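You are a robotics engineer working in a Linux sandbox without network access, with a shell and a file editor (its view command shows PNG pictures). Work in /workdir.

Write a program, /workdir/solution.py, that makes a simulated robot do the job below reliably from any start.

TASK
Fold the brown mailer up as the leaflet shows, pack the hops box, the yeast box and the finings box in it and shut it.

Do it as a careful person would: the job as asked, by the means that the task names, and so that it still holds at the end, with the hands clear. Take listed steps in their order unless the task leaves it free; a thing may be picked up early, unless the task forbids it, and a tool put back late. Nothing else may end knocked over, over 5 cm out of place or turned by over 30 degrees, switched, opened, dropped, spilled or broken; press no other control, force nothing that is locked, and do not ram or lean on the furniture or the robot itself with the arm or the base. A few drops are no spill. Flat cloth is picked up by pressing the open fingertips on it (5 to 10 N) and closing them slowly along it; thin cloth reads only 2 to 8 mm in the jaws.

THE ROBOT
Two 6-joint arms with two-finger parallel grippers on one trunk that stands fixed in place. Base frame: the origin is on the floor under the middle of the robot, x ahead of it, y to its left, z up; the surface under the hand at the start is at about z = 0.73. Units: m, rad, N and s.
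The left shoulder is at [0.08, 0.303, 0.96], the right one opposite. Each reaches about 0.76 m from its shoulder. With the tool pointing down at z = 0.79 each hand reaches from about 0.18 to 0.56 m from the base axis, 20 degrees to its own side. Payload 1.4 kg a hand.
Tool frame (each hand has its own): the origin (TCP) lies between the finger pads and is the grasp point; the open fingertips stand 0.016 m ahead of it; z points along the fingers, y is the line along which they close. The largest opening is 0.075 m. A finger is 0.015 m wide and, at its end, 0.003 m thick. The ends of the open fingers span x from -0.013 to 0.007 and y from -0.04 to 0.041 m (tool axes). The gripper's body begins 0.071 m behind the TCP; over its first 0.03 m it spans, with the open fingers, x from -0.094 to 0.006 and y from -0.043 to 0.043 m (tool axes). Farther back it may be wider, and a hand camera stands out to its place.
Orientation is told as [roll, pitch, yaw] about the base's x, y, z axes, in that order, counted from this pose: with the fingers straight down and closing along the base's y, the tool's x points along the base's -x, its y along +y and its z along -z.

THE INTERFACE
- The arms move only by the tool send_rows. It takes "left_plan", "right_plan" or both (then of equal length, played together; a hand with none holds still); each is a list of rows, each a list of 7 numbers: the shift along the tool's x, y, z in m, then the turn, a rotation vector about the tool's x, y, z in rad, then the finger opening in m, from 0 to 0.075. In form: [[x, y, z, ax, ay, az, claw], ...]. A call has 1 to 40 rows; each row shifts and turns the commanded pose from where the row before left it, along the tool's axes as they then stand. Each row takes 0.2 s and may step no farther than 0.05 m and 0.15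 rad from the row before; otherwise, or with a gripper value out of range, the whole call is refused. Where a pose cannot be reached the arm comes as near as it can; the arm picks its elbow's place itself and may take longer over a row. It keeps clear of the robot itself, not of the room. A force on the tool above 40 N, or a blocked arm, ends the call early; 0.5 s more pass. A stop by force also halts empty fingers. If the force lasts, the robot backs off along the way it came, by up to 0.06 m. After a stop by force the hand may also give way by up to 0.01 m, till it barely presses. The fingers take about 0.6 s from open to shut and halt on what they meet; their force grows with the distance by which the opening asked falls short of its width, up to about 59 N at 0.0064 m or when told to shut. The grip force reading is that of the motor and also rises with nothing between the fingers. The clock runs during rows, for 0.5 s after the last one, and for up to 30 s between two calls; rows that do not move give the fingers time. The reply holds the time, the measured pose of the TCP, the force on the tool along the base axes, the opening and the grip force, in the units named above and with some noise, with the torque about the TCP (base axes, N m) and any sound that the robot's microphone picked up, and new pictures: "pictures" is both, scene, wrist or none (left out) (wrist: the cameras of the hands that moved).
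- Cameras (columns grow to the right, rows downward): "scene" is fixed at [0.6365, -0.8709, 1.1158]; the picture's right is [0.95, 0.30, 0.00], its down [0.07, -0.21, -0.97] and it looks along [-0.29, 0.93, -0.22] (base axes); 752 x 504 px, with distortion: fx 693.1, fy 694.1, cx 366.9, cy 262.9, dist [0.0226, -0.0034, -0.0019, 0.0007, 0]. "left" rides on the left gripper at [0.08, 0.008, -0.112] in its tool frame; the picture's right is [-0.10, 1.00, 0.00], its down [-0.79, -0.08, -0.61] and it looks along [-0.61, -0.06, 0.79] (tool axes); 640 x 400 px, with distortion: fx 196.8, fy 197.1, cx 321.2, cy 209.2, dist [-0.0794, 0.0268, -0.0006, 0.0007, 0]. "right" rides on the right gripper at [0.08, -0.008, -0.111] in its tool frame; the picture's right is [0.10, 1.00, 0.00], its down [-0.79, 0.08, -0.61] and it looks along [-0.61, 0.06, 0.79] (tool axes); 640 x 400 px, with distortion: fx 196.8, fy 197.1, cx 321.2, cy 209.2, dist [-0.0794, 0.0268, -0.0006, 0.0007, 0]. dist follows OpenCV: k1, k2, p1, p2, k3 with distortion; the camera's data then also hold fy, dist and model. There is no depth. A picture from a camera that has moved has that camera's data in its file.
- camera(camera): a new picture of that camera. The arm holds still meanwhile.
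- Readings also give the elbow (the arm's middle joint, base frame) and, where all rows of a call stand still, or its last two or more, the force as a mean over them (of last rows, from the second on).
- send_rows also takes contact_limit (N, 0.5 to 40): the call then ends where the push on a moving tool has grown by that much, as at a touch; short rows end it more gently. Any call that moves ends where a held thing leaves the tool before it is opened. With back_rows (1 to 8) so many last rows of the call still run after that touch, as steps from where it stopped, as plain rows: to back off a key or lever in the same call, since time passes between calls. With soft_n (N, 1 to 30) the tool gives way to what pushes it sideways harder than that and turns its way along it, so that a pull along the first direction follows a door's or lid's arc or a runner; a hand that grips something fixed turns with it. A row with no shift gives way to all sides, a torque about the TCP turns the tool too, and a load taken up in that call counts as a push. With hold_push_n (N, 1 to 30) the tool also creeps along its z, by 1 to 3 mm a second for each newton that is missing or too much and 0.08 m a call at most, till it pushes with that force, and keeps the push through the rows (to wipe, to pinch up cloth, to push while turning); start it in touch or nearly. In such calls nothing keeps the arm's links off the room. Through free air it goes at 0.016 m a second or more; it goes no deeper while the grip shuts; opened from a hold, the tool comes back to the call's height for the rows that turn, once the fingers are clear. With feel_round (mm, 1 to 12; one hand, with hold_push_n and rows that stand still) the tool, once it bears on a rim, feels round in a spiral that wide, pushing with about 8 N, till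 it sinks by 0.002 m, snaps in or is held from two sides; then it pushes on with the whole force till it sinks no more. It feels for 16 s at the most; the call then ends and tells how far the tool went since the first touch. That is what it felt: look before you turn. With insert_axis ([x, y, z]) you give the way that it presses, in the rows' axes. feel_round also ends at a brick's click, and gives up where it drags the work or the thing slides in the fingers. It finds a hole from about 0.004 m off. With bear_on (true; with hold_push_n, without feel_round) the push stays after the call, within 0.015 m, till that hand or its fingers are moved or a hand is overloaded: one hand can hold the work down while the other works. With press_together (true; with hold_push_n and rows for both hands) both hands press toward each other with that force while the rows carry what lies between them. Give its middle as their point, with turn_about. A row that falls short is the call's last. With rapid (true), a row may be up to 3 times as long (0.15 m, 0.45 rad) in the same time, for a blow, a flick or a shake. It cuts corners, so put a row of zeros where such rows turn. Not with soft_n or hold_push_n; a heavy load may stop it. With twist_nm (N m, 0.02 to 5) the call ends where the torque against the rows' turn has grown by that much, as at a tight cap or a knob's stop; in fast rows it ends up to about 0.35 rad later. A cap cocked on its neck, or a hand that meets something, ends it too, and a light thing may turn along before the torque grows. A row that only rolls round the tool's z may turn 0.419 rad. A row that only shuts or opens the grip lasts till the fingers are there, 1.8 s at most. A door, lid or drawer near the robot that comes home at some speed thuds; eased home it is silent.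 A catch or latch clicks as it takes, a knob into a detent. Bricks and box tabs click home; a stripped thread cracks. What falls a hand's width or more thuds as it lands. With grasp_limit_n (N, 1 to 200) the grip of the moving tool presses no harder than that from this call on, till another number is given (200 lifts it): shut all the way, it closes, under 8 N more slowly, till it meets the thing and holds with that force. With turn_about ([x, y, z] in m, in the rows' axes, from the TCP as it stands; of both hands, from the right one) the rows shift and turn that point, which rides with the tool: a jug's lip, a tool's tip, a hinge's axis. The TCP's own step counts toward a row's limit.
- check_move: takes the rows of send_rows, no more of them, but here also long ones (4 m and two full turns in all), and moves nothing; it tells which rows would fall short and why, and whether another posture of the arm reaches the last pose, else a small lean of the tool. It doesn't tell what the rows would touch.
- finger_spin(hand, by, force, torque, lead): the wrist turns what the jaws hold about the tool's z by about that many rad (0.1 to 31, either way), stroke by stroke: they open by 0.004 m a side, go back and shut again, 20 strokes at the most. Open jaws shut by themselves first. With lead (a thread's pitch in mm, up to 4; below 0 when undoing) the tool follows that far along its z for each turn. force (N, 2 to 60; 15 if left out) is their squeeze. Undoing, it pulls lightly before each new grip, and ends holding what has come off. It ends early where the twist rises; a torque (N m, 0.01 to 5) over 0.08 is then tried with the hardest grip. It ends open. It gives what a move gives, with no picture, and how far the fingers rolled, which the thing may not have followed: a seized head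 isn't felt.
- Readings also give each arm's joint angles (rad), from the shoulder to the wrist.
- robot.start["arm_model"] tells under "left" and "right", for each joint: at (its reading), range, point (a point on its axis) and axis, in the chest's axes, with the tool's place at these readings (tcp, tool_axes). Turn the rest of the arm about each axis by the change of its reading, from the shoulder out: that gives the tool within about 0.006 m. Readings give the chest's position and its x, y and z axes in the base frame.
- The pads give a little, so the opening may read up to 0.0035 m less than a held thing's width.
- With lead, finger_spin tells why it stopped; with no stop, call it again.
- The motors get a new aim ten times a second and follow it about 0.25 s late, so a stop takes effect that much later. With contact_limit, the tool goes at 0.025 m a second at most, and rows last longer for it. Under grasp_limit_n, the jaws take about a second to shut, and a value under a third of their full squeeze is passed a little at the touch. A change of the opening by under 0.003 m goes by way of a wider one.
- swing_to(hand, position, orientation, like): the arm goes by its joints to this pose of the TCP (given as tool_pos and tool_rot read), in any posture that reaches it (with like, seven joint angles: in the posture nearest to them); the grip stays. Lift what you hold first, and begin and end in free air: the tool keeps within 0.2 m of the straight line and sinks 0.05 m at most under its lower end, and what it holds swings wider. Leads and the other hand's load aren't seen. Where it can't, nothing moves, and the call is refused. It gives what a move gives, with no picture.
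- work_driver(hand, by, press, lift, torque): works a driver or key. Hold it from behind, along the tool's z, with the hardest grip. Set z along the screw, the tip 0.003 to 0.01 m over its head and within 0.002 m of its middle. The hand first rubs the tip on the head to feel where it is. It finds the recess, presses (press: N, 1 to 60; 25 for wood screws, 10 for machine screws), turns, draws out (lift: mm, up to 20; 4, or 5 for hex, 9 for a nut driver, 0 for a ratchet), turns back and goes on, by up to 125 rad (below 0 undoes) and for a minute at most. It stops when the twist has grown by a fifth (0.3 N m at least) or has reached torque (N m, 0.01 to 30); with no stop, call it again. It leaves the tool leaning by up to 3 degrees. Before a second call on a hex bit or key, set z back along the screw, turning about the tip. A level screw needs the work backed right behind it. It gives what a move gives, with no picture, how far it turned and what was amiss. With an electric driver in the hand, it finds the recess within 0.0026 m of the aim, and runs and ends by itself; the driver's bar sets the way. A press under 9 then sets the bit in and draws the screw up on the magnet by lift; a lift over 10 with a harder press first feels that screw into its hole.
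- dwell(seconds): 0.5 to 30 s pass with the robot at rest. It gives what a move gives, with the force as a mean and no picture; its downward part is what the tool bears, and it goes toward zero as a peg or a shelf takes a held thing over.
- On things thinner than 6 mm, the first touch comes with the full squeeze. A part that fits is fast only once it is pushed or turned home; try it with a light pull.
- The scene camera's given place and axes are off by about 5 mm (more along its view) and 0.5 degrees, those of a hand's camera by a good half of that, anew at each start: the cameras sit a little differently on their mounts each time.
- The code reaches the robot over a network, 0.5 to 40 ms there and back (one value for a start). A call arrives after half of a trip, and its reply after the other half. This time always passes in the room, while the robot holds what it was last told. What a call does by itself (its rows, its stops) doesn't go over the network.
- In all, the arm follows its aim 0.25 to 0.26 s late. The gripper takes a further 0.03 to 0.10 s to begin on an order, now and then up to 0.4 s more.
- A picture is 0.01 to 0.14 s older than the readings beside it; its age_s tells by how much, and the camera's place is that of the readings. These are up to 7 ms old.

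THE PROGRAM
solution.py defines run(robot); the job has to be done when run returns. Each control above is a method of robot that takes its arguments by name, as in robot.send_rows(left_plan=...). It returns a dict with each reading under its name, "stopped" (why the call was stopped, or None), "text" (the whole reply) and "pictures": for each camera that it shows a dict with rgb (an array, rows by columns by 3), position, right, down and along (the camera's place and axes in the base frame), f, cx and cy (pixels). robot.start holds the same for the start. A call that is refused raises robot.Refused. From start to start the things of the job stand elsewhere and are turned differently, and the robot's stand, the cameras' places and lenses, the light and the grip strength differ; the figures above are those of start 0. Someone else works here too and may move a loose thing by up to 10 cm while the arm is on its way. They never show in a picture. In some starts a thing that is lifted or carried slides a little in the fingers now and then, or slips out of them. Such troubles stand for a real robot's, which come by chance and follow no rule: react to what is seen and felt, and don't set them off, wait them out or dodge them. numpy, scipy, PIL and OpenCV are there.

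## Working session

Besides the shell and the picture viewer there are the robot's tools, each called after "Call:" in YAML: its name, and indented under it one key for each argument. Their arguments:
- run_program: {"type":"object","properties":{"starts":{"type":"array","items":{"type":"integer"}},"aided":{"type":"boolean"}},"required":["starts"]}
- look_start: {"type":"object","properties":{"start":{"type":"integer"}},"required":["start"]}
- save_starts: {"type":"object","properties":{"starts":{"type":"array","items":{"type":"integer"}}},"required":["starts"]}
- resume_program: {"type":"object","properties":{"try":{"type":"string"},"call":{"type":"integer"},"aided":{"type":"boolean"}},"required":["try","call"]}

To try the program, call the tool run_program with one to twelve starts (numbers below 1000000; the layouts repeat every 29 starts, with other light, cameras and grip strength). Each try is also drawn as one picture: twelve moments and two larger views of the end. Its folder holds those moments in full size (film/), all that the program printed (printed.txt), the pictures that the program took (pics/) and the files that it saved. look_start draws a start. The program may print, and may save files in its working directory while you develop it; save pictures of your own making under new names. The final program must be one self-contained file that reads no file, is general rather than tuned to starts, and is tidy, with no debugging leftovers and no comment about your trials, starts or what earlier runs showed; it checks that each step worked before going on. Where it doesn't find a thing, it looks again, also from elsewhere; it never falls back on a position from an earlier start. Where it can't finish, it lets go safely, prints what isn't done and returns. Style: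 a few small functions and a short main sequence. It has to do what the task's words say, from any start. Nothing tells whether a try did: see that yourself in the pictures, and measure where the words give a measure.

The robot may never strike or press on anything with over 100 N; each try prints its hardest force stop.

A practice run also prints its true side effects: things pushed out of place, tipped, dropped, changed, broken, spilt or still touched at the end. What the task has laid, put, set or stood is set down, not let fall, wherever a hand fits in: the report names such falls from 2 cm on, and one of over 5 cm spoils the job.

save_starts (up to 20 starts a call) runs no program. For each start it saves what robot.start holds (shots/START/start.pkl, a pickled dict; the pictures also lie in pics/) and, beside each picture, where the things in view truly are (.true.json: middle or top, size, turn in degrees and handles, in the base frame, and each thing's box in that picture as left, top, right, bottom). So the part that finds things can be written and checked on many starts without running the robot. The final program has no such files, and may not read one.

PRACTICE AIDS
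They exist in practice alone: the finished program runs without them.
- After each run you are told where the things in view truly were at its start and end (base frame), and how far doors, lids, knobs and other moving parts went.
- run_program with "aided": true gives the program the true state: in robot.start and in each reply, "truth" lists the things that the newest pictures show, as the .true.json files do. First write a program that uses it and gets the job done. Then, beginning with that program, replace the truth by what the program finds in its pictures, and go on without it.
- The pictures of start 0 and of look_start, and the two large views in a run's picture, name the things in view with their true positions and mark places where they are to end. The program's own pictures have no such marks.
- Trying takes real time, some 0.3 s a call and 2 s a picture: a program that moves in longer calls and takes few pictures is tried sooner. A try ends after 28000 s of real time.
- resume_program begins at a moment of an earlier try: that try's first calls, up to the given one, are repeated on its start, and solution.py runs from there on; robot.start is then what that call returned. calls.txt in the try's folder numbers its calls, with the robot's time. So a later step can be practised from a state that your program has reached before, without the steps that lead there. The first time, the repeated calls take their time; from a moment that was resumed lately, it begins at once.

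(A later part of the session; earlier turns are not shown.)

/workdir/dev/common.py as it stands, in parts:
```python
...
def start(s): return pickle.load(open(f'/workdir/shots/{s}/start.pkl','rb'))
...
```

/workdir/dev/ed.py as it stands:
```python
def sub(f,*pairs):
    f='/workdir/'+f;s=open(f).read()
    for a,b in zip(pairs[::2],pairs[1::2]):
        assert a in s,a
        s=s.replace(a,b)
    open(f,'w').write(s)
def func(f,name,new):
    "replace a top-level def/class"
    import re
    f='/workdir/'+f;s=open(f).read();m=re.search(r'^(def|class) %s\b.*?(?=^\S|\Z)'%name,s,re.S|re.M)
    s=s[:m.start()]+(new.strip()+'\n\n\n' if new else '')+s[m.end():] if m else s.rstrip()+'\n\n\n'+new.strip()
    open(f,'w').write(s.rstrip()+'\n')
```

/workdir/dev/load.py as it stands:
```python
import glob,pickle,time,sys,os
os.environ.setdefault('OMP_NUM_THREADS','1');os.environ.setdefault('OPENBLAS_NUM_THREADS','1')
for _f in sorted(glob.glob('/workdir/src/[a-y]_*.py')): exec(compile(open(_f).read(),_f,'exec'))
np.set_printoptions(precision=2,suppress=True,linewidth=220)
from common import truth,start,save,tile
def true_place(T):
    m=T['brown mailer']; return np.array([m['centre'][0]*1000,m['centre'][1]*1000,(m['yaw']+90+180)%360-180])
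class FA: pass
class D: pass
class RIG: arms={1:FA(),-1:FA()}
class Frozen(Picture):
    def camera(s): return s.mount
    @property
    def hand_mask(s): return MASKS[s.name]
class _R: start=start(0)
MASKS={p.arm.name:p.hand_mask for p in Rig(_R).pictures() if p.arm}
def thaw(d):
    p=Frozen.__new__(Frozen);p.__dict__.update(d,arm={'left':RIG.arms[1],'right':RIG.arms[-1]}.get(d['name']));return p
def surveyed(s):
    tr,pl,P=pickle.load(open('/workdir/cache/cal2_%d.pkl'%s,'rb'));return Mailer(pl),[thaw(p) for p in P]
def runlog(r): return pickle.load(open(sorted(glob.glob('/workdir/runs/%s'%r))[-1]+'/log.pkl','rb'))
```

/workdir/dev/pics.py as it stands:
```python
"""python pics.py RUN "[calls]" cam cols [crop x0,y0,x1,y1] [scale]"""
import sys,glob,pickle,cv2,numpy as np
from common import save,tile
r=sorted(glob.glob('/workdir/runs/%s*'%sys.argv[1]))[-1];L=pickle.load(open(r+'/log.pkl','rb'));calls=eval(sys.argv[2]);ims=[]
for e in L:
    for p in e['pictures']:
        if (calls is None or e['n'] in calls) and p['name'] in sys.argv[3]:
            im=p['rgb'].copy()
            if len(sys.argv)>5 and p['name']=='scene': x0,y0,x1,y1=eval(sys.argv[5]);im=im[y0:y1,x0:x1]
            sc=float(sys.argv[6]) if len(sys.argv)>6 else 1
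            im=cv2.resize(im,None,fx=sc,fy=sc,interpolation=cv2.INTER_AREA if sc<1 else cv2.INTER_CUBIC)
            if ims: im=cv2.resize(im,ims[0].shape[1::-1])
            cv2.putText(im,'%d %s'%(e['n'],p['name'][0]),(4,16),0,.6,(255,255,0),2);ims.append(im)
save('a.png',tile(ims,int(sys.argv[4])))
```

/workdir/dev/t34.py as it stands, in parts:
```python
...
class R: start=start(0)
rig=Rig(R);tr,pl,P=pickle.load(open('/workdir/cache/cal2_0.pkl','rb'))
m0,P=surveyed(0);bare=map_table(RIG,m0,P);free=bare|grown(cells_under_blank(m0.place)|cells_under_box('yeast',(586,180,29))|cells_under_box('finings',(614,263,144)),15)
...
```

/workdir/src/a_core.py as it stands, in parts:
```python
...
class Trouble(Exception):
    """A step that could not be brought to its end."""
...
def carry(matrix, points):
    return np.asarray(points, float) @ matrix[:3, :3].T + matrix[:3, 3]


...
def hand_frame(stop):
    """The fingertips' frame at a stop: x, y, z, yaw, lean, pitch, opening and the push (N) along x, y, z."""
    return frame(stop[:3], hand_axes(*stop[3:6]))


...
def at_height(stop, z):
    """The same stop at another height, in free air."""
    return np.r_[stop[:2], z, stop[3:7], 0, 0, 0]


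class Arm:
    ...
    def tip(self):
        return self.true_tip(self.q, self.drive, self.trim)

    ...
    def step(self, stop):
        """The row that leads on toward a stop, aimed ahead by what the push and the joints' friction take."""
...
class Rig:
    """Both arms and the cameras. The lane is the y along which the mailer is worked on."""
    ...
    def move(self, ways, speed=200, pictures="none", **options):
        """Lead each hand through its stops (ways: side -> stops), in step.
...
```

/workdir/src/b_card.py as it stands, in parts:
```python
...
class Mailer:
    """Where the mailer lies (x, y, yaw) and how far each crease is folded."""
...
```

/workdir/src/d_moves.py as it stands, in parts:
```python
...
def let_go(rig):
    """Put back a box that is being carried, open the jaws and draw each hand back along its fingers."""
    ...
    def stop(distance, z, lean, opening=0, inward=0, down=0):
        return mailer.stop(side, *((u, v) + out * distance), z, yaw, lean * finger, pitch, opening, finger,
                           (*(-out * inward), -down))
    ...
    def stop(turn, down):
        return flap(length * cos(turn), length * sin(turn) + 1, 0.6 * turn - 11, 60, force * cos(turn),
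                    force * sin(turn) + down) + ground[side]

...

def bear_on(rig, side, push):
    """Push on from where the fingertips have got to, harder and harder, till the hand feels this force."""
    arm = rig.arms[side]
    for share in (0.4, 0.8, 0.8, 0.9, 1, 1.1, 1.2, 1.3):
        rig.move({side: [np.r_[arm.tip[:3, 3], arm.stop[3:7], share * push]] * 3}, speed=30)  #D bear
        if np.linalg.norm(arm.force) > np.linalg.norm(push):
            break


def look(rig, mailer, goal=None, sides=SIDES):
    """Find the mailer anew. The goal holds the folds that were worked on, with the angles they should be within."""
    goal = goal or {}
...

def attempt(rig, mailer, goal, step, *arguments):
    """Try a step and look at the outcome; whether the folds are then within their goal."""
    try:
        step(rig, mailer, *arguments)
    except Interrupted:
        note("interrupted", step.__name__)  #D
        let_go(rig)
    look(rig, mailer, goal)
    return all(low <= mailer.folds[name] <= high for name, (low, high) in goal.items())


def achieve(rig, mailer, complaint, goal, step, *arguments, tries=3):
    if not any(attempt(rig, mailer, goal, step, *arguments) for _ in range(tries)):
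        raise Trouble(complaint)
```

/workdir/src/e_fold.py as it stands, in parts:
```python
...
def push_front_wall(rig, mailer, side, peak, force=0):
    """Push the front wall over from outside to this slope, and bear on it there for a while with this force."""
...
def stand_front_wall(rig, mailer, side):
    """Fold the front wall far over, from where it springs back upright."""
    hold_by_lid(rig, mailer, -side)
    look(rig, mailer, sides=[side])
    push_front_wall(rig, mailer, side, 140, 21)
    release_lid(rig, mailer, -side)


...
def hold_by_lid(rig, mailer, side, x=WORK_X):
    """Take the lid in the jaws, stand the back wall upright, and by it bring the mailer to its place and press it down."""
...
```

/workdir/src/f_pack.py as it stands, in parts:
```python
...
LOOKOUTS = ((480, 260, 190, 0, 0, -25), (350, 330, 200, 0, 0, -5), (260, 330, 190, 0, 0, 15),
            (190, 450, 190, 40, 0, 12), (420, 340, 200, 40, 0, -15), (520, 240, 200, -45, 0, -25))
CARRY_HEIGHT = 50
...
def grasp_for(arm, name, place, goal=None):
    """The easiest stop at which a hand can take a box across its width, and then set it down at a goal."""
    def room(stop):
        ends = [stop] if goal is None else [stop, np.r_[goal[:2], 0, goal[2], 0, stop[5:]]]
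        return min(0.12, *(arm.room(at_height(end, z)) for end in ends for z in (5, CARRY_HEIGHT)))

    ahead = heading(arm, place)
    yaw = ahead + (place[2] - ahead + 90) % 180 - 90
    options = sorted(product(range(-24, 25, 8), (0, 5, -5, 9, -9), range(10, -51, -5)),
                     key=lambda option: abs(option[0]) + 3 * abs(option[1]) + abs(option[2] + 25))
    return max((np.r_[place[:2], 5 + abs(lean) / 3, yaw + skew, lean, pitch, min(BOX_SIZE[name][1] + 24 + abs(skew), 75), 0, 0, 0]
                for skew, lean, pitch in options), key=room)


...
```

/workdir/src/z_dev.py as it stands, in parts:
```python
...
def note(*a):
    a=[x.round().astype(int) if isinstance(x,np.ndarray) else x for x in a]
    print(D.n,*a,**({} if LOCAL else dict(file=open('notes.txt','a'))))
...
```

Call:
run_program:
  starts: [0,12,15,16,18,19]
  aided: true

```text
start 0: the program ran to its end; ended at 106 s after 31 calls; force stops 0; side effects: none; picture: runs/075_start0/film.png
truly, at the start (base frame, m): brown mailer middle [0.25, 0.151, 0.731], turned -47.0 degrees; hops box middle [0.127, 0.484, 0.738], turned -101.0 degrees; brown mailer inside top [0.253, 0.154, 0.733], turned -47.0 degrees; yeast box middle [0.581, 0.18, 0.738], turned -151.0 degrees; finings box middle [0.608, 0.26, 0.738], turned 143.0 degrees; brown mailer right front ear middle [0.265, -0.003, 0.731], turned to -0.0 degrees (shut 90.0, open 0.0); brown mailer right outer wall middle [0.341, 0.054, 0.731], turned to 0.0 degrees (shut 90.0, open 0.0); brown mailer right wall top middle [0.367, 0.027, 0.731], turned to 0.0 degrees (shut 90.0, open 0.0); brown mailer front wall middle [0.181, 0.085, 0.731], turned to 0.0 degrees (shut 90.0, open 0.0); brown mailer right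 inner wall middle [0.393, -0.001, 0.731], turned to 0.0 degrees (shut 90.0, open 0.0); brown mailer left lid wing middle [0.312, 0.364, 0.731], turned to 0.0 degrees (shut 90.0, open 0.0); brown mailer right back ear middle [0.403, 0.127, 0.731], turned to 0.0 degrees (shut 90.0, open 0.0); brown mailer left back ear middle [0.235, 0.305, 0.731], turned to 0.0 degrees (shut 90.0, open 0.0); brown mailer lid middle [0.389, 0.281, 0.731], turned to -0.0 degrees (shut 90.0, open 0.0); brown mailer back wall middle [0.32, 0.217, 0.731], turned to -0.0 degrees (shut 90.0, open 0.0); brown mailer tuck flap middle [0.455, 0.344, 0.731], turned to -0.0 degrees (shut 90.0, open 0.0)
truly, at the end (base frame, m): brown mailer middle [0.25, 0.151, 0.731], turned -47.0 degrees; hops box middle [0.106, 0.428, 0.738], turned -98.0 degrees; brown mailer inside top [0.253, 0.154, 0.733], turned -47.0 degrees; yeast box middle [0.581, 0.18, 0.738], turned -151.0 degrees; finings box middle [0.608, 0.26, 0.738], turned 143.0 degrees; brown mailer tuck flap middle [0.455, 0.344, 0.731], turned to -0.0 degrees (shut 90.0, open 0.0); leaflet middle [0.546, 0.526, 0.863], turned -46.0 degrees; brown mailer lid middle [0.389, 0.281, 0.731], turned to -0.0 degrees (shut 90.0, open 0.0); brown mailer right lid wing middle [0.467, 0.2, 0.731], turned to 0.0 degrees (shut 90.0, open 0.0); folded green t-shirt middle [0.674, -0.097, 0.759], turned -44.0 degrees; folded green t-shirt middle [0.669, -0.099, 0.739], turned -46.0 degrees; brown mailer right inner wall middle [0.393, -0.001, 0.731], turned to 0.0 degrees (shut 90.0, open 0.0); brown mailer left lid wing middle [0.312, 0.364, 0.731], turned to 0.0 degrees (shut 90.0, open 0.0); brown mailer back wall middle [0.32, 0.217, 0.731], turned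 to -0.0 degrees (shut 90.0, open 0.0); brown mailer right back ear middle [0.403, 0.127, 0.731], turned to 0.0 degrees (shut 90.0, open 0.0); brown mailer right wall top middle [0.367, 0.027, 0.731], turned to 0.0 degrees (shut 90.0, open 0.0)
truly, parts that move: brown mailer right front ear turns from 90 (shut) to 0 (open) degrees: -0 at the start, -0 to -0 on the way, -0 at the end; brown mailer right outer wall turns from 90 (shut) to 0 (open) degrees: 0 at the start, 0 to 0 on the way, 0 at the end; brown mailer right wall top turns from 90 (shut) to 0 (open) degrees: 0 at the start, 0 to 0 on the way, 0 at the end; brown mailer front wall turns from 90 (shut) to 0 (open) degrees: 0 at the start, 0 to 0 on the way, 0 at the end; brown mailer right inner wall turns from 90 (shut) to 0 (open) degrees: 0 at the start, 0 to 0 on the way, 0 at the end; brown mailer left lid wing turns from 90 (shut) to 0 (open) degrees: 0 at the start, 0 to 0 on the way, 0 at the end; brown mailer right back ear turns from 90 (shut) to 0 (open) degrees: 0 at the start, 0 to 0 on the way, 0 at the end; brown mailer left back ear turns from 90 (shut) to 0 (open) degrees: 0 at the start, 0 to 0 on the way, 0 at the end
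Stopped because the hops box is not to be seen. Not done: folding the mailer, packing the hops box, packing the finings box, packing the yeast box, shutting it.

start 12: the program ran to its end; ended at 731 s after 216 calls; force stops 0; side effects: none; picture: runs/075_start12/film.png
truly, at the start (base frame, m): brown mailer middle [0.265, -0.025, 0.731], turned -107.0 degrees; hops box middle [0.497, 0.172, 0.738], turned -174.0 degrees; brown mailer inside top [0.269, -0.026, 0.733], turned -107.0 degrees; yeast box middle [0.539, -0.261, 0.738], turned 59.0 degrees; finings box middle [0.267, -0.353, 0.738], turned -37.0 degrees; brown mailer front wall middle [0.173, 0.003, 0.731], turned to 0.0 degrees (shut 90.0, open 0.0); brown mailer left outer wall middle [0.303, 0.102, 0.731], turned to 0.0 degrees (shut 90.0, open 0.0); brown mailer back wall middle [0.357, -0.053, 0.731], turned to -0.0 degrees (shut 90.0, open 0.0); brown mailer left front ear middle [0.21, 0.12, 0.731], turned to -0.0 degrees (shut 90.0, open 0.0); brown mailer left back ear middle [0.391, 0.065, 0.731], turned to 0.0 degrees (shut 90.0, open 0.0); brown mailer left wall top middle [0.314, 0.139, 0.731], turned to 0.0 degrees (shut 90.0, open 0.0); brown mailer right back ear middle [0.32, -0.17, 0.731], turned to 0.0 degrees (shut 90.0, open 0.0); brown mailer right lid wing middle [0.415, -0.188, 0.731], turned to 0.0 degrees (shut 90.0, open 0.0); brown mailer right outer wall middle [0.226, -0.152, 0.731], turned to 0.0 degrees (shut 90.0, open 0.0); brown mailer right front ear middle [0.139, -0.115, 0.731], turned to -0.0 degrees (shut 90.0, open 0.0); brown mailer left inner wall middle [0.325, 0.174, 0.731], turned to 0.0 degrees (shut 90.0, open 0.0)
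truly, at the end (base frame, m): brown mailer middle [0.391, 0.004, 0.731], turned -85.0 degrees; brown mailer left wall top middle [0.383, 0.099, 0.801], turned to 79.6 degrees (shut 90.0, open 0.0); brown mailer right wall top middle [0.4, -0.091, 0.801], turned to 79.7 degrees (shut 90.0, open 0.0); brown mailer left outer wall middle [0.383, 0.102, 0.766], turned to 89.7 degrees (shut 90.0, open 0.0); brown mailer left inner wall middle [0.383, 0.095, 0.768], turned to 99.8 degrees (shut 90.0, open 0.0); brown mailer right outer wall middle [0.4, -0.094, 0.766], turned to 89.7 degrees (shut 90.0, open 0.0); brown mailer right inner wall middle [0.399, -0.087, 0.768], turned to 99.6 degrees (shut 90.0, open 0.0); brown mailer lid middle [0.392, 0.004, 0.799], turned to 90.2 degrees (shut 90.0, open 0.0); brown mailer tuck flap middle [0.333, -0.001, 0.767], turned to 89.4 degrees (shut 90.0, open 0.0); brown mailer front wall middle [0.33, -0.001, 0.766], turned to 89.2 degrees (shut 90.0, open 0.0); leaflet middle [0.702, -0.049, 0.863], turned -87.0 degrees; folded green t-shirt middle [0.357, -0.595, 0.759], turned -89.0 degrees; folded green t-shirt middle [0.353, -0.593, 0.739], turned -91.0 degrees
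truly, parts that move: brown mailer front wall turns from 90 (shut) to 0 (open) degrees: 0 at the start, 0 to 149.8 on the way, 89.2 at the end; brown mailer left outer wall turns from 90 (shut) to 0 (open) degrees: 0 at the start, 0 to 90.4 on the way, 89.7 at the end; brown mailer back wall turns from 90 (shut) to 0 (open) degrees: -0 at the start, -0 to 94 on the way, 91.1 at the end; brown mailer left front ear turns from 90 (shut) to 0 (open) degrees: -0 at the start, -34 to 158.2 on the way, 89.6 at the end; brown mailer left back ear turns from 90 (shut) to 0 (open) degrees: 0 at the start, -6.2 to 156.2 on the way, 89.6 at the end; brown mailer left wall top turns from 90 (shut) to 0 (open) degrees: 0 at the start, 0 to 98.8 on the way, 79.6 at the end; brown mailer right back ear turns from 90 (shut) to 0 (open) degrees: 0 at the start, -6.2 to 155.9 on the way, 89.6 at the end; brown mailer right lid wing turns from 90 (shut) to 0 (open) degrees: 0 at the start, -0.2 to 93.6 on the way, 89.1 at the end
The mailer is folded, packed and shut.

start 15: the program ran to its end; ended at 669 s after 203 calls; force stops 0; side effects: none; picture: runs/075_start15/film.png
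truly, at the start (base frame, m): brown mailer middle [0.344, 0.044, 0.731], turned -72.0 degrees; hops box middle [0.604, 0.332, 0.738], turned -137.0 degrees; brown mailer inside top [0.348, 0.045, 0.733], turned -72.0 degrees; yeast box middle [0.472, -0.242, 0.738], turned 169.0 degrees; finings box middle [0.67, -0.268, 0.738], turned 4.0 degrees; brown mailer left back ear middle [0.396, 0.19, 0.731], turned to 0.0 degrees (shut 90.0, open 0.0); brown mailer left outer wall middle [0.303, 0.17, 0.731], turned to 0.0 degrees (shut 90.0, open 0.0); brown mailer left wall top middle [0.291, 0.206, 0.731], turned to 0.0 degrees (shut 90.0, open 0.0); brown mailer left inner wall middle [0.28, 0.242, 0.731], turned to 0.0 degrees (shut 90.0, open 0.0); brown mailer back wall middle [0.436, 0.074, 0.731], turned to -0.0 degrees (shut 90.0, open 0.0); brown mailer right inner wall middle [0.408, -0.154, 0.731], turned to 0.0 degrees (shut 90.0, open 0.0); brown mailer right wall top middle [0.397, -0.119, 0.731], turned to 0.0 degrees (shut 90.0, open 0.0); brown mailer left lid wing middle [0.491, 0.21, 0.731], turned to 0.0 degrees (shut 90.0, open 0.0); brown mailer right front ear middle [0.292, -0.102, 0.731], turned to -0.0 degrees (shut 90.0, open 0.0); brown mailer left front ear middle [0.216, 0.131, 0.731], turned to -0.0 degrees (shut 90.0, open 0.0); brown mailer right outer wall middle [0.385, -0.083, 0.731], turned to 0.0 degrees (shut 90.0, open 0.0)
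truly, at the end (base frame, m): brown mailer left wall top middle [0.387, 0.098, 0.801], turned to 80.3 degrees (shut 90.0, open 0.0); brown mailer right wall top middle [0.406, -0.091, 0.801], turned to 79.9 degrees (shut 90.0, open 0.0); brown mailer left outer wall middle [0.387, 0.102, 0.766], turned to 89.7 degrees (shut 90.0, open 0.0); brown mailer left inner wall middle [0.387, 0.095, 0.768], turned to 99.0 degrees (shut 90.0, open 0.0); brown mailer right outer wall middle [0.406, -0.094, 0.766], turned to 89.7 degrees (shut 90.0, open 0.0); brown mailer right inner wall middle [0.406, -0.087, 0.768], turned to 99.4 degrees (shut 90.0, open 0.0); brown mailer lid middle [0.397, 0.004, 0.798], turned to 91.1 degrees (shut 90.0, open 0.0); brown mailer front wall middle [0.334, -0.003, 0.766], turned to 88.2 degrees (shut 90.0, open 0.0); brown mailer tuck flap middle [0.338, -0.002, 0.765], turned to 88.5 degrees (shut 90.0, open 0.0); brown mailer back wall middle [0.457, 0.01, 0.766], turned to 91.1 degrees (shut 90.0, open 0.0); folded green t-shirt middle [0.457, -0.495, 0.759], turned -89.0 degrees; folded green t-shirt middle [0.453, -0.493, 0.739], turned -91.0 degrees
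truly, parts that move: brown mailer left back ear turns from 90 (shut) to 0 (open) degrees: 0 at the start, -0.5 to 156.7 on the way, 89.6 at the end; brown mailer left outer wall turns from 90 (shut) to 0 (open) degrees: 0 at the start, 0 to 90.4 on the way, 89.7 at the end; brown mailer left wall top turns from 90 (shut) to 0 (open) degrees: 0 at the start, 0 to 99.1 on the way, 80.3 at the end; brown mailer left inner wall turns from 90 (shut) to 0 (open) degrees: 0 at the start, 0 to 111.7 on the way, 99 at the end; brown mailer back wall turns from 90 (shut) to 0 (open) degrees: -0 at the start, -0 to 91.1 on the way, 91.1 at the end; brown mailer right inner wall turns from 90 (shut) to 0 (open) degrees: 0 at the start, 0 to 111.5 on the way, 99.4 at the end; brown mailer right wall top turns from 90 (shut) to 0 (open) degrees: 0 at the start, -0.2 to 98.9 on the way, 79.9 at the end; brown mailer left lid wing turns from 90 (shut) to 0 (open) degrees: 0 at the start, -16.6 to 93.7 on the way, 89.1 at the end
The mailer is folded, packed and shut.

start 16: the program ran to its end; ended at 687 s after 211 calls; force stops 0; side effects: none; picture: runs/075_start16/film.png
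truly, at the start (base frame, m): brown mailer middle [0.286, 0.006, 0.731], turned -81.0 degrees; hops box middle [0.452, 0.269, 0.738], turned -162.0 degrees; brown mailer inside top [0.29, 0.006, 0.733], turned -81.0 degrees; yeast box middle [0.462, -0.242, 0.738], turned 7.0 degrees; finings box middle [0.622, -0.308, 0.738], turned -123.0 degrees; folded green t-shirt middle [0.357, -0.545, 0.759], turned -89.0 degrees; brown mailer left outer wall middle [0.266, 0.137, 0.731], turned to 0.0 degrees (shut 90.0, open 0.0); brown mailer left back ear middle [0.361, 0.141, 0.731], turned to 0.0 degrees (shut 90.0, open 0.0); brown mailer left wall top middle [0.26, 0.175, 0.731], turned to 0.0 degrees (shut 90.0, open 0.0); folded green t-shirt middle [0.353, -0.543, 0.739], turned -91.0 degrees; brown mailer left inner wall middle [0.255, 0.211, 0.731], turned to 0.0 degrees (shut 90.0, open 0.0); brown mailer back wall middle [0.381, 0.02, 0.731], turned to -0.0 degrees (shut 90.0, open 0.0); brown mailer left front ear middle [0.174, 0.113, 0.731], turned to -0.0 degrees (shut 90.0, open 0.0); brown mailer left lid wing middle [0.458, 0.146, 0.731], turned to 0.0 degrees (shut 90.0, open 0.0); brown mailer front wall middle [0.191, -0.009, 0.731], turned to 0.0 degrees (shut 90.0, open 0.0); brown mailer lid middle [0.474, 0.034, 0.731], turned to -0.0 degrees (shut 90.0, open 0.0)
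truly, at the end (base frame, m): brown mailer left wall top middle [0.388, 0.097, 0.801], turned to 80.0 degrees (shut 90.0, open 0.0); brown mailer right wall top middle [0.408, -0.092, 0.801], turned to 79.7 degrees (shut 90.0, open 0.0); brown mailer left outer wall middle [0.388, 0.101, 0.766], turned to 89.7 degrees (shut 90.0, open 0.0); brown mailer left inner wall middle [0.388, 0.094, 0.768], turned to 99.3 degrees (shut 90.0, open 0.0); brown mailer right outer wall middle [0.408, -0.095, 0.766], turned to 89.7 degrees (shut 90.0, open 0.0); brown mailer right inner wall middle [0.407, -0.088, 0.768], turned to 99.6 degrees (shut 90.0, open 0.0); brown mailer lid middle [0.398, 0.003, 0.798], turned to 91.1 degrees (shut 90.0, open 0.0); brown mailer front wall middle [0.336, -0.004, 0.766], turned to 89.2 degrees (shut 90.0, open 0.0); brown mailer back wall middle [0.458, 0.009, 0.766], turned to 91.1 degrees (shut 90.0, open 0.0); folded green t-shirt middle [0.357, -0.545, 0.759], turned -89.0 degrees; folded green t-shirt middle [0.353, -0.543, 0.739], turned -91.0 degrees; leaflet middle [0.711, 0.022, 0.863], turned -88.0 degrees
truly, parts that move: brown mailer left outer wall turns from 90 (shut) to 0 (open) degrees: 0 at the start, 0 to 90.4 on the way, 89.7 at the end; brown mailer left back ear turns from 90 (shut) to 0 (open) degrees: 0 at the start, -3.3 to 155.4 on the way, 89.6 at the end; brown mailer left wall top turns from 90 (shut) to 0 (open) degrees: 0 at the start, 0 to 99.2 on the way, 80 at the end; brown mailer left inner wall turns from 90 (shut) to 0 (open) degrees: 0 at the start, 0 to 110.3 on the way, 99.3 at the end; brown mailer back wall turns from 90 (shut) to 0 (open) degrees: -0 at the start, -0 to 91.1 on the way, 91.1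 at the end; brown mailer left front ear turns from 90 (shut) to 0 (open) degrees: -0 at the start, -52.6 to 159.6 on the way, 89.6 at the end; brown mailer left lid wing turns from 90 (shut) to 0 (open) degrees: 0 at the start, -15.3 to 93.7 on the way, 89.1 at the end; brown mailer front wall turns from 90 (shut) to 0 (open) degrees: 0 at the start, 0 to 154.7 on the way, 89.2 at the end
The mailer is folded, packed and shut.

start 18: the program ran to its end; ended at 692 s after 206 calls; force stops 0; side effects: none; picture: runs/075_start18/film.png
truly, at the start (base frame, m): brown mailer middle [0.307, 0.051, 0.731], turned -124.0 degrees; hops box middle [0.506, 0.319, 0.738], turned -167.0 degrees; brown mailer inside top [0.31, 0.049, 0.733], turned -124.0 degrees; yeast box middle [0.494, -0.239, 0.738], turned 30.0 degrees; finings box middle [0.596, -0.255, 0.738], turned -122.0 degrees; brown mailer right lid wing middle [0.402, -0.149, 0.731], turned to 0.0 degrees (shut 90.0, open 0.0); brown mailer right back ear middle [0.317, -0.103, 0.731], turned to 0.0 degrees (shut 90.0, open 0.0); brown mailer lid middle [0.465, -0.055, 0.731], turned to -0.0 degrees (shut 90.0, open 0.0); brown mailer back wall middle [0.387, -0.003, 0.731], turned to -0.0 degrees (shut 90.0, open 0.0); brown mailer right outer wall middle [0.233, -0.059, 0.731], turned to 0.0 degrees (shut 90.0, open 0.0); brown mailer right wall top middle [0.212, -0.091, 0.731], turned to 0.0 degrees (shut 90.0, open 0.0); brown mailer right inner wall middle [0.191, -0.122, 0.731], turned to 0.0 degrees (shut 90.0, open 0.0); brown mailer tuck flap middle [0.54, -0.106, 0.731], turned to -0.0 degrees (shut 90.0, open 0.0); brown mailer left outer wall middle [0.381, 0.161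, 0.731], turned to 0.0 degrees (shut 90.0, open 0.0); brown mailer front wall middle [0.227, 0.105, 0.731], turned to 0.0 degrees (shut 90.0, open 0.0); brown mailer left front ear middle [0.297, 0.206, 0.731], turned to -0.0 degrees (shut 90.0, open 0.0)
truly, at the end (base frame, m): brown mailer middle [0.396, 0.005, 0.731], turned -85.0 degrees; brown mailer left wall top middle [0.387, 0.1, 0.801], turned to 79.9 degrees (shut 90.0, open 0.0); brown mailer right wall top middle [0.405, -0.09, 0.801], turned to 80.4 degrees (shut 90.0, open 0.0); brown mailer left outer wall middle [0.387, 0.103, 0.766], turned to 89.7 degrees (shut 90.0, open 0.0); brown mailer left inner wall middle [0.388, 0.096, 0.768], turned to 99.4 degrees (shut 90.0, open 0.0); brown mailer right outer wall middle [0.405, -0.093, 0.766], turned to 89.7 degrees (shut 90.0, open 0.0); brown mailer right inner wall middle [0.405, -0.086, 0.768], turned to 98.9 degrees (shut 90.0, open 0.0); brown mailer lid middle [0.397, 0.005, 0.798], turned to 91.3 degrees (shut 90.0, open 0.0); brown mailer front wall middle [0.334, -0.001, 0.766], turned to 88.9 degrees (shut 90.0, open 0.0); folded green t-shirt middle [0.407, -0.495, 0.759], turned -89.0 degrees; folded green t-shirt middle [0.403, -0.493, 0.739], turned -91.0 degrees
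truly, parts that move: brown mailer right lid wing turns from 90 (shut) to 0 (open) degrees: 0 at the start, -0.1 to 94.1 on the way, 89.1 at the end; brown mailer right back ear turns from 90 (shut) to 0 (open) degrees: 0 at the start, -2.3 to 152.8 on the way, 89.6 at the end; brown mailer lid turns from 90 (shut) to 0 (open) degrees: -0 at the start, -30.5 to 91.4 on the way, 91.3 at the end; brown mailer back wall turns from 90 (shut) to 0 (open) degrees: -0 at the start, -0 to 91.1 on the way, 91.1 at the end; brown mailer right outer wall turns from 90 (shut) to 0 (open) degrees: 0 at the start, -0.3 to 90.4 on the way, 89.7 at the end; brown mailer right wall top turns from 90 (shut) to 0 (open) degrees: 0 at the start, -0.3 to 99.3 on the way, 80.4 at the end; brown mailer right inner wall turns from 90 (shut) to 0 (open) degrees: 0 at the start, 0 to 111.4 on the way, 98.9 at the end; brown mailer tuck flap turns from 90 (shut) to 0 (open) degrees: -0 at the start, -0 to 135.1 on the way, 88.5 at the end
The mailer is folded, packed and shut.

start 19: the program ran to its end; ended at 697 s after 207 calls; force stops 0; side effects: none; picture: runs/075_start19/film.png
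truly, at the start (base frame, m): brown mailer middle [0.405, 0.013, 0.731], turned -76.0 degrees; hops box middle [0.624, 0.228, 0.738], turned -27.0 degrees; brown mailer inside top [0.409, 0.014, 0.733], turned -76.0 degrees; yeast box middle [0.401, -0.29, 0.738], turned 101.0 degrees; finings box middle [0.58, -0.292, 0.738], turned -12.0 degrees; brown mailer left front ear middle [0.284, 0.109, 0.731], turned to -0.0 degrees (shut 90.0, open 0.0); brown mailer right inner wall middle [0.454, -0.189, 0.731], turned to 0.0 degrees (shut 90.0, open 0.0); brown mailer left outer wall middle [0.374, 0.142, 0.731], turned to -0.0 degrees (shut 90.0, open 0.0); brown mailer right front ear middle [0.342, -0.129, 0.731], turned to 0.0 degrees (shut 90.0, open 0.0); brown mailer left wall top middle [0.365, 0.179, 0.731], turned to -0.0 degrees (shut 90.0, open 0.0); brown mailer right wall top middle [0.446, -0.153, 0.731], turned to 0.0 degrees (shut 90.0, open 0.0); brown mailer left inner wall middle [0.356, 0.215, 0.731], turned to -0.0 degrees (shut 90.0, open 0.0); brown mailer right outer wall middle [0.437, -0.117, 0.731], turned to -0.0 degrees (shut 90.0, open 0.0); brown mailer front wall middle [0.312, -0.01, 0.731], turned to 0.0 degrees (shut 90.0, open 0.0); brown mailer left back ear middle [0.468, 0.154, 0.731], turned to 0.0 degrees (shut 90.0, open 0.0); brown mailer right back ear middle [0.526, -0.084, 0.731], turned to 0.0 degrees (shut 90.0, open 0.0)
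truly, at the end (base frame, m): brown mailer middle [0.411, -0.039, 0.731], turned -85.0 degrees; brown mailer left wall top middle [0.404, 0.055, 0.801], turned to 79.8 degrees (shut 90.0, open 0.0); brown mailer right wall top middle [0.419, -0.134, 0.801], turned to 80.2 degrees (shut 90.0, open 0.0); brown mailer left outer wall middle [0.404, 0.059, 0.766], turned to 89.7 degrees (shut 90.0, open 0.0); brown mailer left inner wall middle [0.404, 0.052, 0.768], turned to 99.5 degrees (shut 90.0, open 0.0); brown mailer right outer wall middle [0.419, -0.138, 0.766], turned to 89.7 degrees (shut 90.0, open 0.0); brown mailer right inner wall middle [0.419, -0.131, 0.768], turned to 99.2 degrees (shut 90.0, open 0.0); brown mailer lid middle [0.412, -0.039, 0.798], turned to 91.1 degrees (shut 90.0, open 0.0); brown mailer front wall middle [0.35, -0.044, 0.766], turned to 89.2 degrees (shut 90.0, open 0.0); folded green t-shirt middle [0.458, -0.595, 0.759], turned -89.0 degrees; folded green t-shirt middle [0.453, -0.593, 0.739], turned -91.0 degrees
truly, parts that move: brown mailer left front ear turns from 90 (shut) to 0 (open) degrees: -0 at the start, -40.4 to 158.4 on the way, 89.6 at the end; brown mailer right inner wall turns from 90 (shut) to 0 (open) degrees: 0 at the start, 0 to 111.9 on the way, 99.2 at the end; brown mailer left outer wall turns from 90 (shut) to 0 (open) degrees: -0 at the start, -0 to 90.4 on the way, 89.7 at the end; brown mailer right front ear turns from 90 (shut) to 0 (open) degrees: 0 at the start, -40.4 to 158.2 on the way, 89.6 at the end; brown mailer left wall top turns from 90 (shut) to 0 (open) degrees: -0 at the start, -0 to 96.1 on the way, 79.8 at the end; brown mailer right wall top turns from 90 (shut) to 0 (open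) degrees: 0 at the start, -0.6 to 99.3 on the way, 80.2 at the end; brown mailer left inner wall turns from 90 (shut) to 0 (open) degrees: -0 at the start, -0 to 111.3 on the way, 99.5 at the end; brown mailer right outer wall turns from 90 (shut) to 0 (open) degrees: -0 at the start, -0.1 to 90.4 on the way, 89.7 at the end
The mailer is folded, packed and shut.
```

```bash
cd /workdir; W=200 ./nt 075_start0; grep -H "#\|interrupted" runs/075_start1*/notes.txt | grep -v "click, click" | cut -c6-150; grep -H "look.*lfe.*rfe" runs/07[45]*/notes.txt | sed 's/notes.*FR/ FR/' | cut -c6-; cd dev; python pics.py 075_start0 "[22,23,24,25,26,27,28,29]" left 3 "(0,0,640,400)" 1
```

```text
16 calibrated 17 0.66 1.56
21 lane [310 100 14] 80
21 park hops [129 486 80] [365 455 27] 0.0
22 hops None err None [129 486 5 80 0 10 72]
075_start15/notes.txt:58   # stopped in row 10 (right hand): the held thing left the tool; the commanded pose is now the measured one
075_start16/notes.txt:66   # stopped in row 10 (right hand): the held thing left the tool; the commanded pose is now the measured one
075_start16/notes.txt:79   # right hand out of reach, row 11 (row 11: the arm would meet the robot's body; short by 0.004 m and 0.0 rad)
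075_start18/notes.txt:58   # stopped in row 10 (right hand): the held thing left the tool; the commanded pose is now the measured one
075_start19/notes.txt:76   # right hand out of reach, row 12 (row 12: the arm would meet the robot's body; short by 0.01 m and 0.0 rad)
074_start10/ FR 86 lfe -11 rfe -11
074_start12/ FR 87 lfe -13 rfe -13
074_start13/ FR 88 lfe -17 rfe -17
074_start14/ FR 90 lfe -22 rfe -22
074_start7/ FR 75 lfe 0 rfe 0
074_start7/ FR 85 lfe -1 rfe -1
075_start12/ FR 88 lfe -15 rfe -16
075_start15/ FR 86 lfe -11 rfe -11
075_start16/ FR 91 lfe -26 rfe -25
075_start18/ FR 87 lfe -14 rfe -13
075_start19/ FR 88 lfe -20 rfe -20
```

View /workdir/v/a.png

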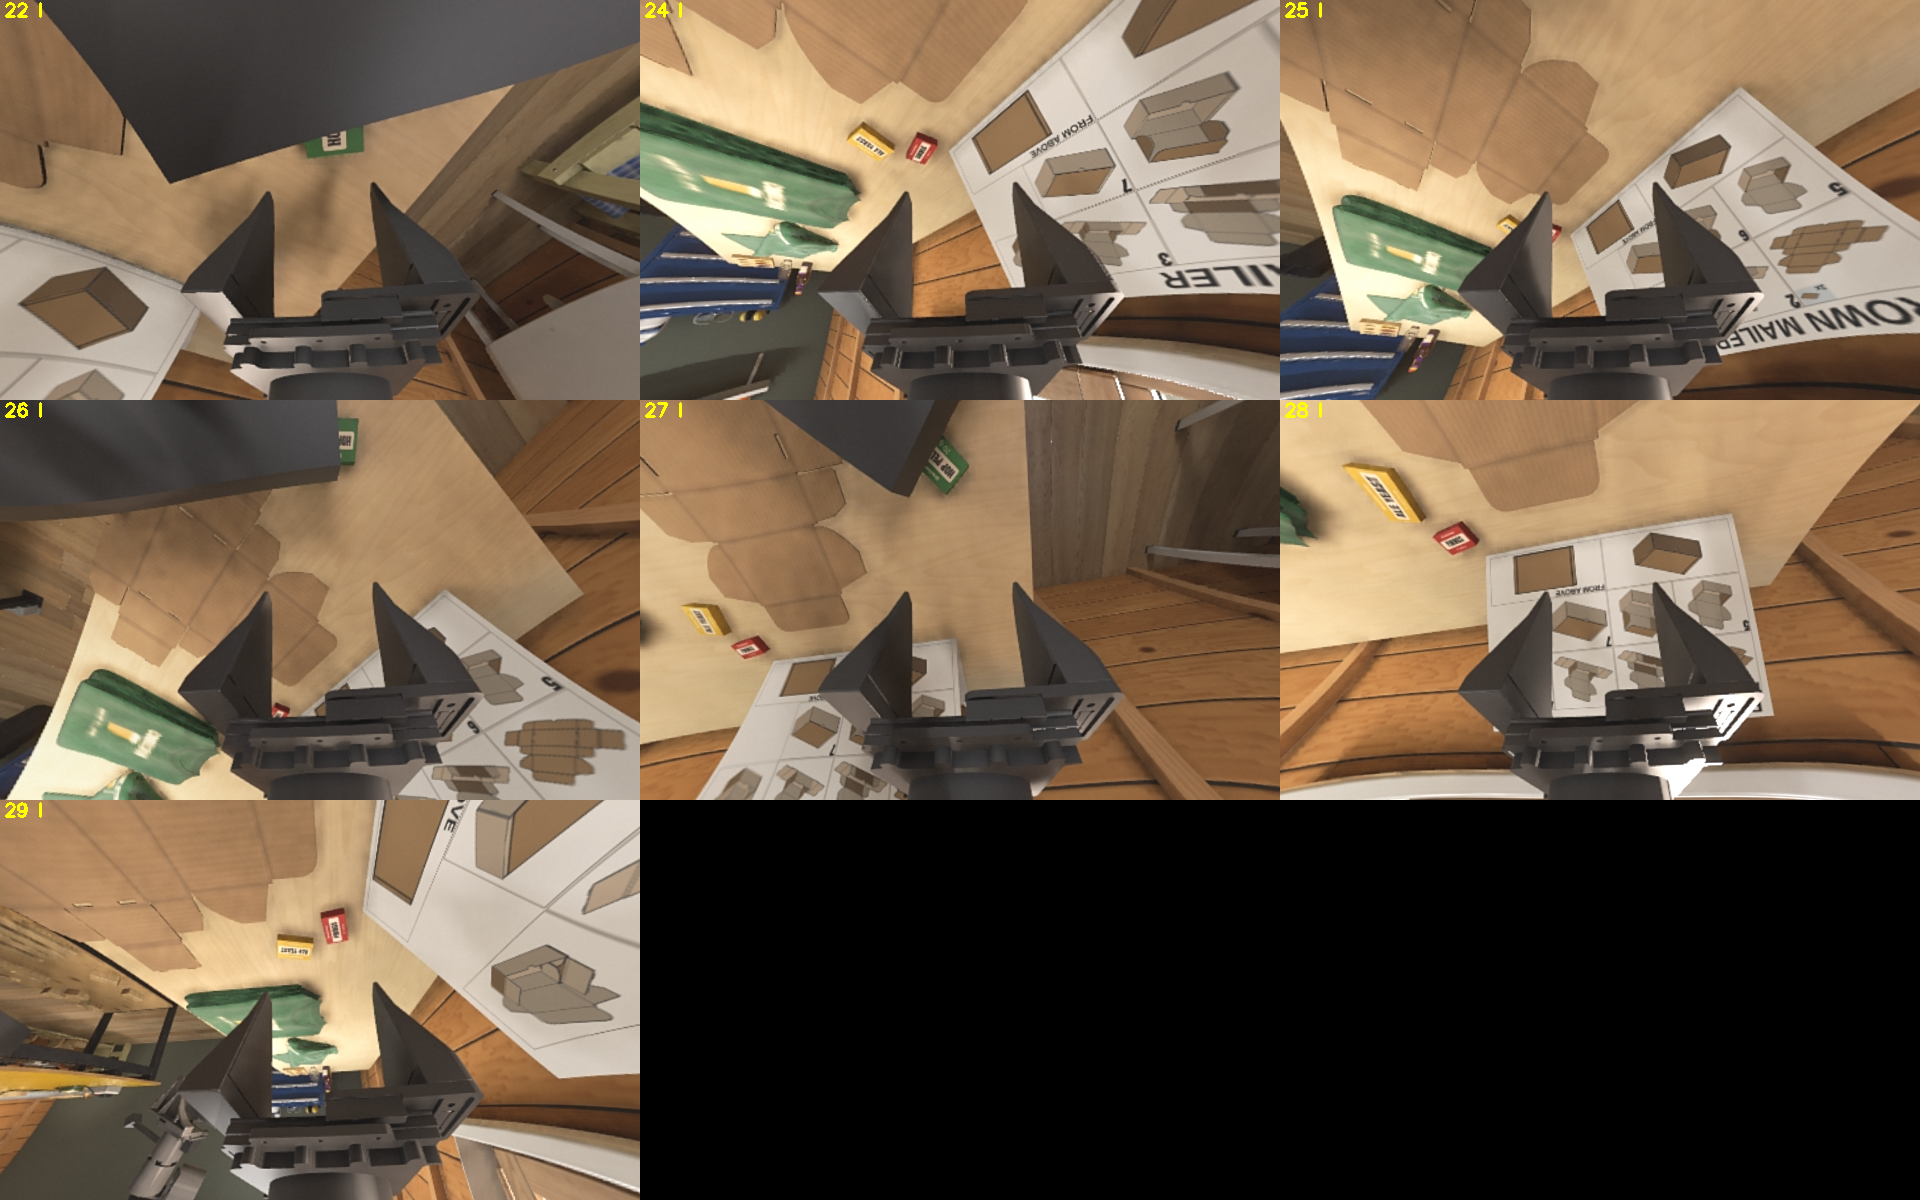

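```bash
cd /workdir/dev; python - <<'E'
from ed import *
sub('src/f_pack.py','range(10, -51, -5)','range(30, -51, -5)')
func('src/d_moves.py','attempt','''
def attempt(rig, mailer, goal, step, *arguments):
    """Try a step and look at the outcome; by how many degrees the folds then miss their goal."""
    try:
        step(rig, mailer, *arguments)
    except Interrupted:
        note("interrupted", step.__name__)  #D
        let_go(rig)
    look(rig, mailer, goal)
    return max((abs(mailer.folds[name] - np.clip(mailer.folds[name], *goal[name])) for name in goal), default=0)
''')
func('src/d_moves.py','achieve','''
def achieve(rig, mailer, complaint, goal, step, *arguments, tries=3):
    """Try a step till the folds are within their goal; at the last try, close to it will do."""
    if all(attempt(rig, mailer, goal, step, *arguments) > leeway for leeway in [0] * (tries - 1) + [6]):
        raise Trouble(complaint)
''')
sub('src/e_fold.py','''springs back upright."""
    hold_by_lid(rig, mailer, -side)
    look(rig, mailer, sides=[side])
    push_front_wall(rig, mailer, side, 140, 21)''','''springs back upright; harder if it has been folded before."""
    hold_by_lid(rig, mailer, -side)
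    look(rig, mailer, sides=[side])
    push_front_wall(rig, mailer, side, 140, 24 if 70 < mailer.folds["front"] < 83 else 21)''')
from load import *
class R: start=start(0)
rig=Rig(R);arm=rig.arms[1];arm.trim=pickle.load(open('/workdir/cache/cal2_0.pkl','rb'))[0][1]
for pl in ((108,430,82),(129,486,80),(60,440,80),(150,400,80)):
    g=grasp_for(arm,'hops',np.array(pl,float),np.array([365,455,27.]));print(g[:7],arm.room(g),arm.room(np.r_[365,455,50,27,0,g[5]]),carry(hand_frame(at_height(g,50)),(80,0,-128)))
for lane in (0,80):
  for lo in ((190,450,190,40,0,12),(210,500,130,50,0,20),(200,490,110,55,0,15)):
    st=Mailer((0,lane,0)).stop(1,*lo,75);print(lane,lo,round(arm.room(st),2),round(rig.arms[-1].room(Mailer((0,lane,0)).stop(-1,*lo,75)),2),carry(hand_frame(st),(80,0,-128)))
E
grep -H "bear\|stood" ../runs/074_start7/notes.txt | sed 's/.*txt//;s/ r e\[[^]]*\] w2 F[0-9]* g[0-9]*//' | cut -c1-110
```

```text
[108. 430.   5.  82.   0.  20.  72.] 0.16060518138664462 0.2561781844538449 [103.6304 398.9087 197.6423]
[129. 486.   5.  80.   0.  10.  72.] 0.20101728635187213 0.518883841255193 [119.1789 430.3016 189.9472]
[ 60. 440.   5.  80.   0.  20.  72.] 0.16060518138664462 0.2561781844538449 [ 54.548  409.0802 197.6423]
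[150. 400.   5.  80.   0.  20.  72.] 0.16060518138664462 0.2561781844538449 [144.548  369.0802 197.6423]
0 (190, 450, 190, 40, 0, 12) 0.23 0.24 [150.4421 416.807  331.8358]
0 (210, 500, 130, 50, 0, 20) 0.27 0.28 [189.8185 475.9486 277.6423]
0 (200, 490, 110, 55, 0, 15) 0.45 0.46 [174.6793 453.8383 254.344 ]
80 (190, 450, 190, 40, 0, 12) 0.18 0.24 [150.4421 496.807  331.8358]
80 (210, 500, 130, 50, 0, 20) 0.11 0.37 [189.8185 555.9486 277.6423]
80 (200, 490, 110, 55, 0, 15) 0.32 0.54 [174.6793 533.8383 254.344 ]
:86   bear l e[-3  1 -2] w0 F4 g41 m [0 1 0] FR=131 BA=91 LI=-10
:87   bear l e[-3  3 -3] w0 F5 g41 m [0 1 0] FR=130 BA=91 LI=-10
:88   bear l e[-4  4 -4] w0 F4 g41 m [0 1 0] FR=130 BA=91 LI=-10
:89   bear l e[-4  5 -4] w0 F4 g41 m [0 1 0] FR=130 BA=91 LI=-10
:90   bear l e[-3  4 -4] w0 F8 g41 m [0 1 0] FR=131 BA=91 LI=-10
:91   bear l e[-3  3 -4] w0 F8 g40 m [0 1 0] FR=130 BA=91 LI=-10
:92   bear l e[-8  9 -8] w0 F4 g41 m [1 1 0] FR=100 BA=91 LI=-10
:93   bear l e[-4 12 -6] w0 F9 g41 m [1 1 0] FR=97 BA=92 LI=-11
:95   stood l e[ 1 -2  1] w0 F4 g42 m [15 -1  0] FR=76 BA=99 LI=-17
:104   bear l e[-3  2 -2] w0 F4 g42 m [0 3 0] FR=132 BA=93 LI=-11
:105   bear l e[-3  4 -5] w0 F4 g42 m [0 3 0] FR=131 BA=93 LI=-11
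:106   bear l e[-3  3 -4] w0 F5 g43 m [ 1  3 -1] FR=134 BA=93 LI=-11
:107   bear l e[-1  2 -4] w0 F7 g42 m [ 1  3 -1] FR=135 BA=93 LI=-12
:108   bear l e[ 1  1 -2] w0 F18 g42 m [ 1  3 -1] FR=139 BA=93 LI=-12 lfe=-4 rfe=-4
:109   bear l e[ 1  0 -1] w0 F21 g43 m [ 1  3 -1] FR=141 BA=93 LI=-12 lfe=-8 rfe=-8
:111   stood l e[-1  0  1] w0 F3 g43 m [0 2 0] FR=85 BA=94 LI=-12
:150   stood l e[-1  0  1] w0 F4 g39 m [-1  2  0] FR=86 BA=92 LI=-10 lo=27
```

```bash
cd /workdir/runs; for r in 074_start10 074_start14 075_start15 075_start16 075_start19; do echo $r $(grep -h "bear" $r/notes.txt | sed 's/ l e\[[^]]*\] w2 F[0-9]* g[0-9]*//; s/.*bear r //; s/w0//; s/g[0-9]* m \[[^]]*\]//; s/BA.*//; s/$/;/'); done
```

```text
074_start10 e[ 0 -1 -2] F4 FR=134 ; e[ 0 -1 -3] F10 FR=136 ; e[ 1 0 -2] F14 FR=140 ; e[ 1 0 -2] F16 FR=142 ; e[ 1 0 -2] F21 FR=144 ;
074_start14 e[-1 0 -3] F5 FR=135 ; e[ 0 -1 -3] F11 FR=138 ; e[ 1 0 -2] F17 FR=141 ; e[ 1 0 -2] F19 FR=144 ; e[ 1 0 -2] F21 FR=146 ; e[ 0 0 -2] F24 FR=148 ;
075_start15 e[-1 -1 -3] F4 FR=132 ; e[-1 -2 -5] F9 FR=135 ; e[ 1 0 -2] F14 FR=138 ; e[ 1 0 -2] F20 FR=142 ; e[ 1 0 -2] F22 FR=144 ;
075_start16 e[ 2 0 -2] F4 FR=136 ; e[ 2 -1 -4] F14 FR=140 ; e[ 1 0 -2] F19 FR=144 ; e[ 1 0 -2] F20 FR=146 ; e[ 1 0 -2] F24 FR=148 ;
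075_start19 e[ 1 0 -2] F6 FR=138 ; e[ 2 -1 -3] F16 FR=142 ; e[ 1 0 -2] F20 FR=145 ; e[ 1 0 -2] F26 FR=148 ;
```

```bash
cd /workdir/dev; python - <<'E'
from ed import *
func('src/d_moves.py','bear_on','''
def bear_on(rig, side, push):
    """Push on in a line from where the fingertips are, harder and harder, till the hand feels this force."""
    arm = rig.arms[side]
    start = arm.tip[:3, 3]
    for share in (0.4, 0.8, 0.8, 0.9, 1, 1.1, 1.2, 1.3):
        reached = start + push * (push @ (arm.tip[:3, 3] - start)) / (push @ push)
        rig.move({side: [np.r_[reached, arm.stop[3:7], share * push]] * 3}, speed=30)  #D bear
        if np.linalg.norm(arm.force) > np.linalg.norm(push):
            break
''')
sub('src/e_fold.py','side, 140, 24','side, 142, 24')
sub('src/f_pack.py','(190, 450, 190, 40, 0, 12), ','(190, 450, 190, 40, 0, 12), (200, 500, 120, 55, 0, 18),\n            ')
E
cd ..; ./mk x21
```

```text
(no output)
```

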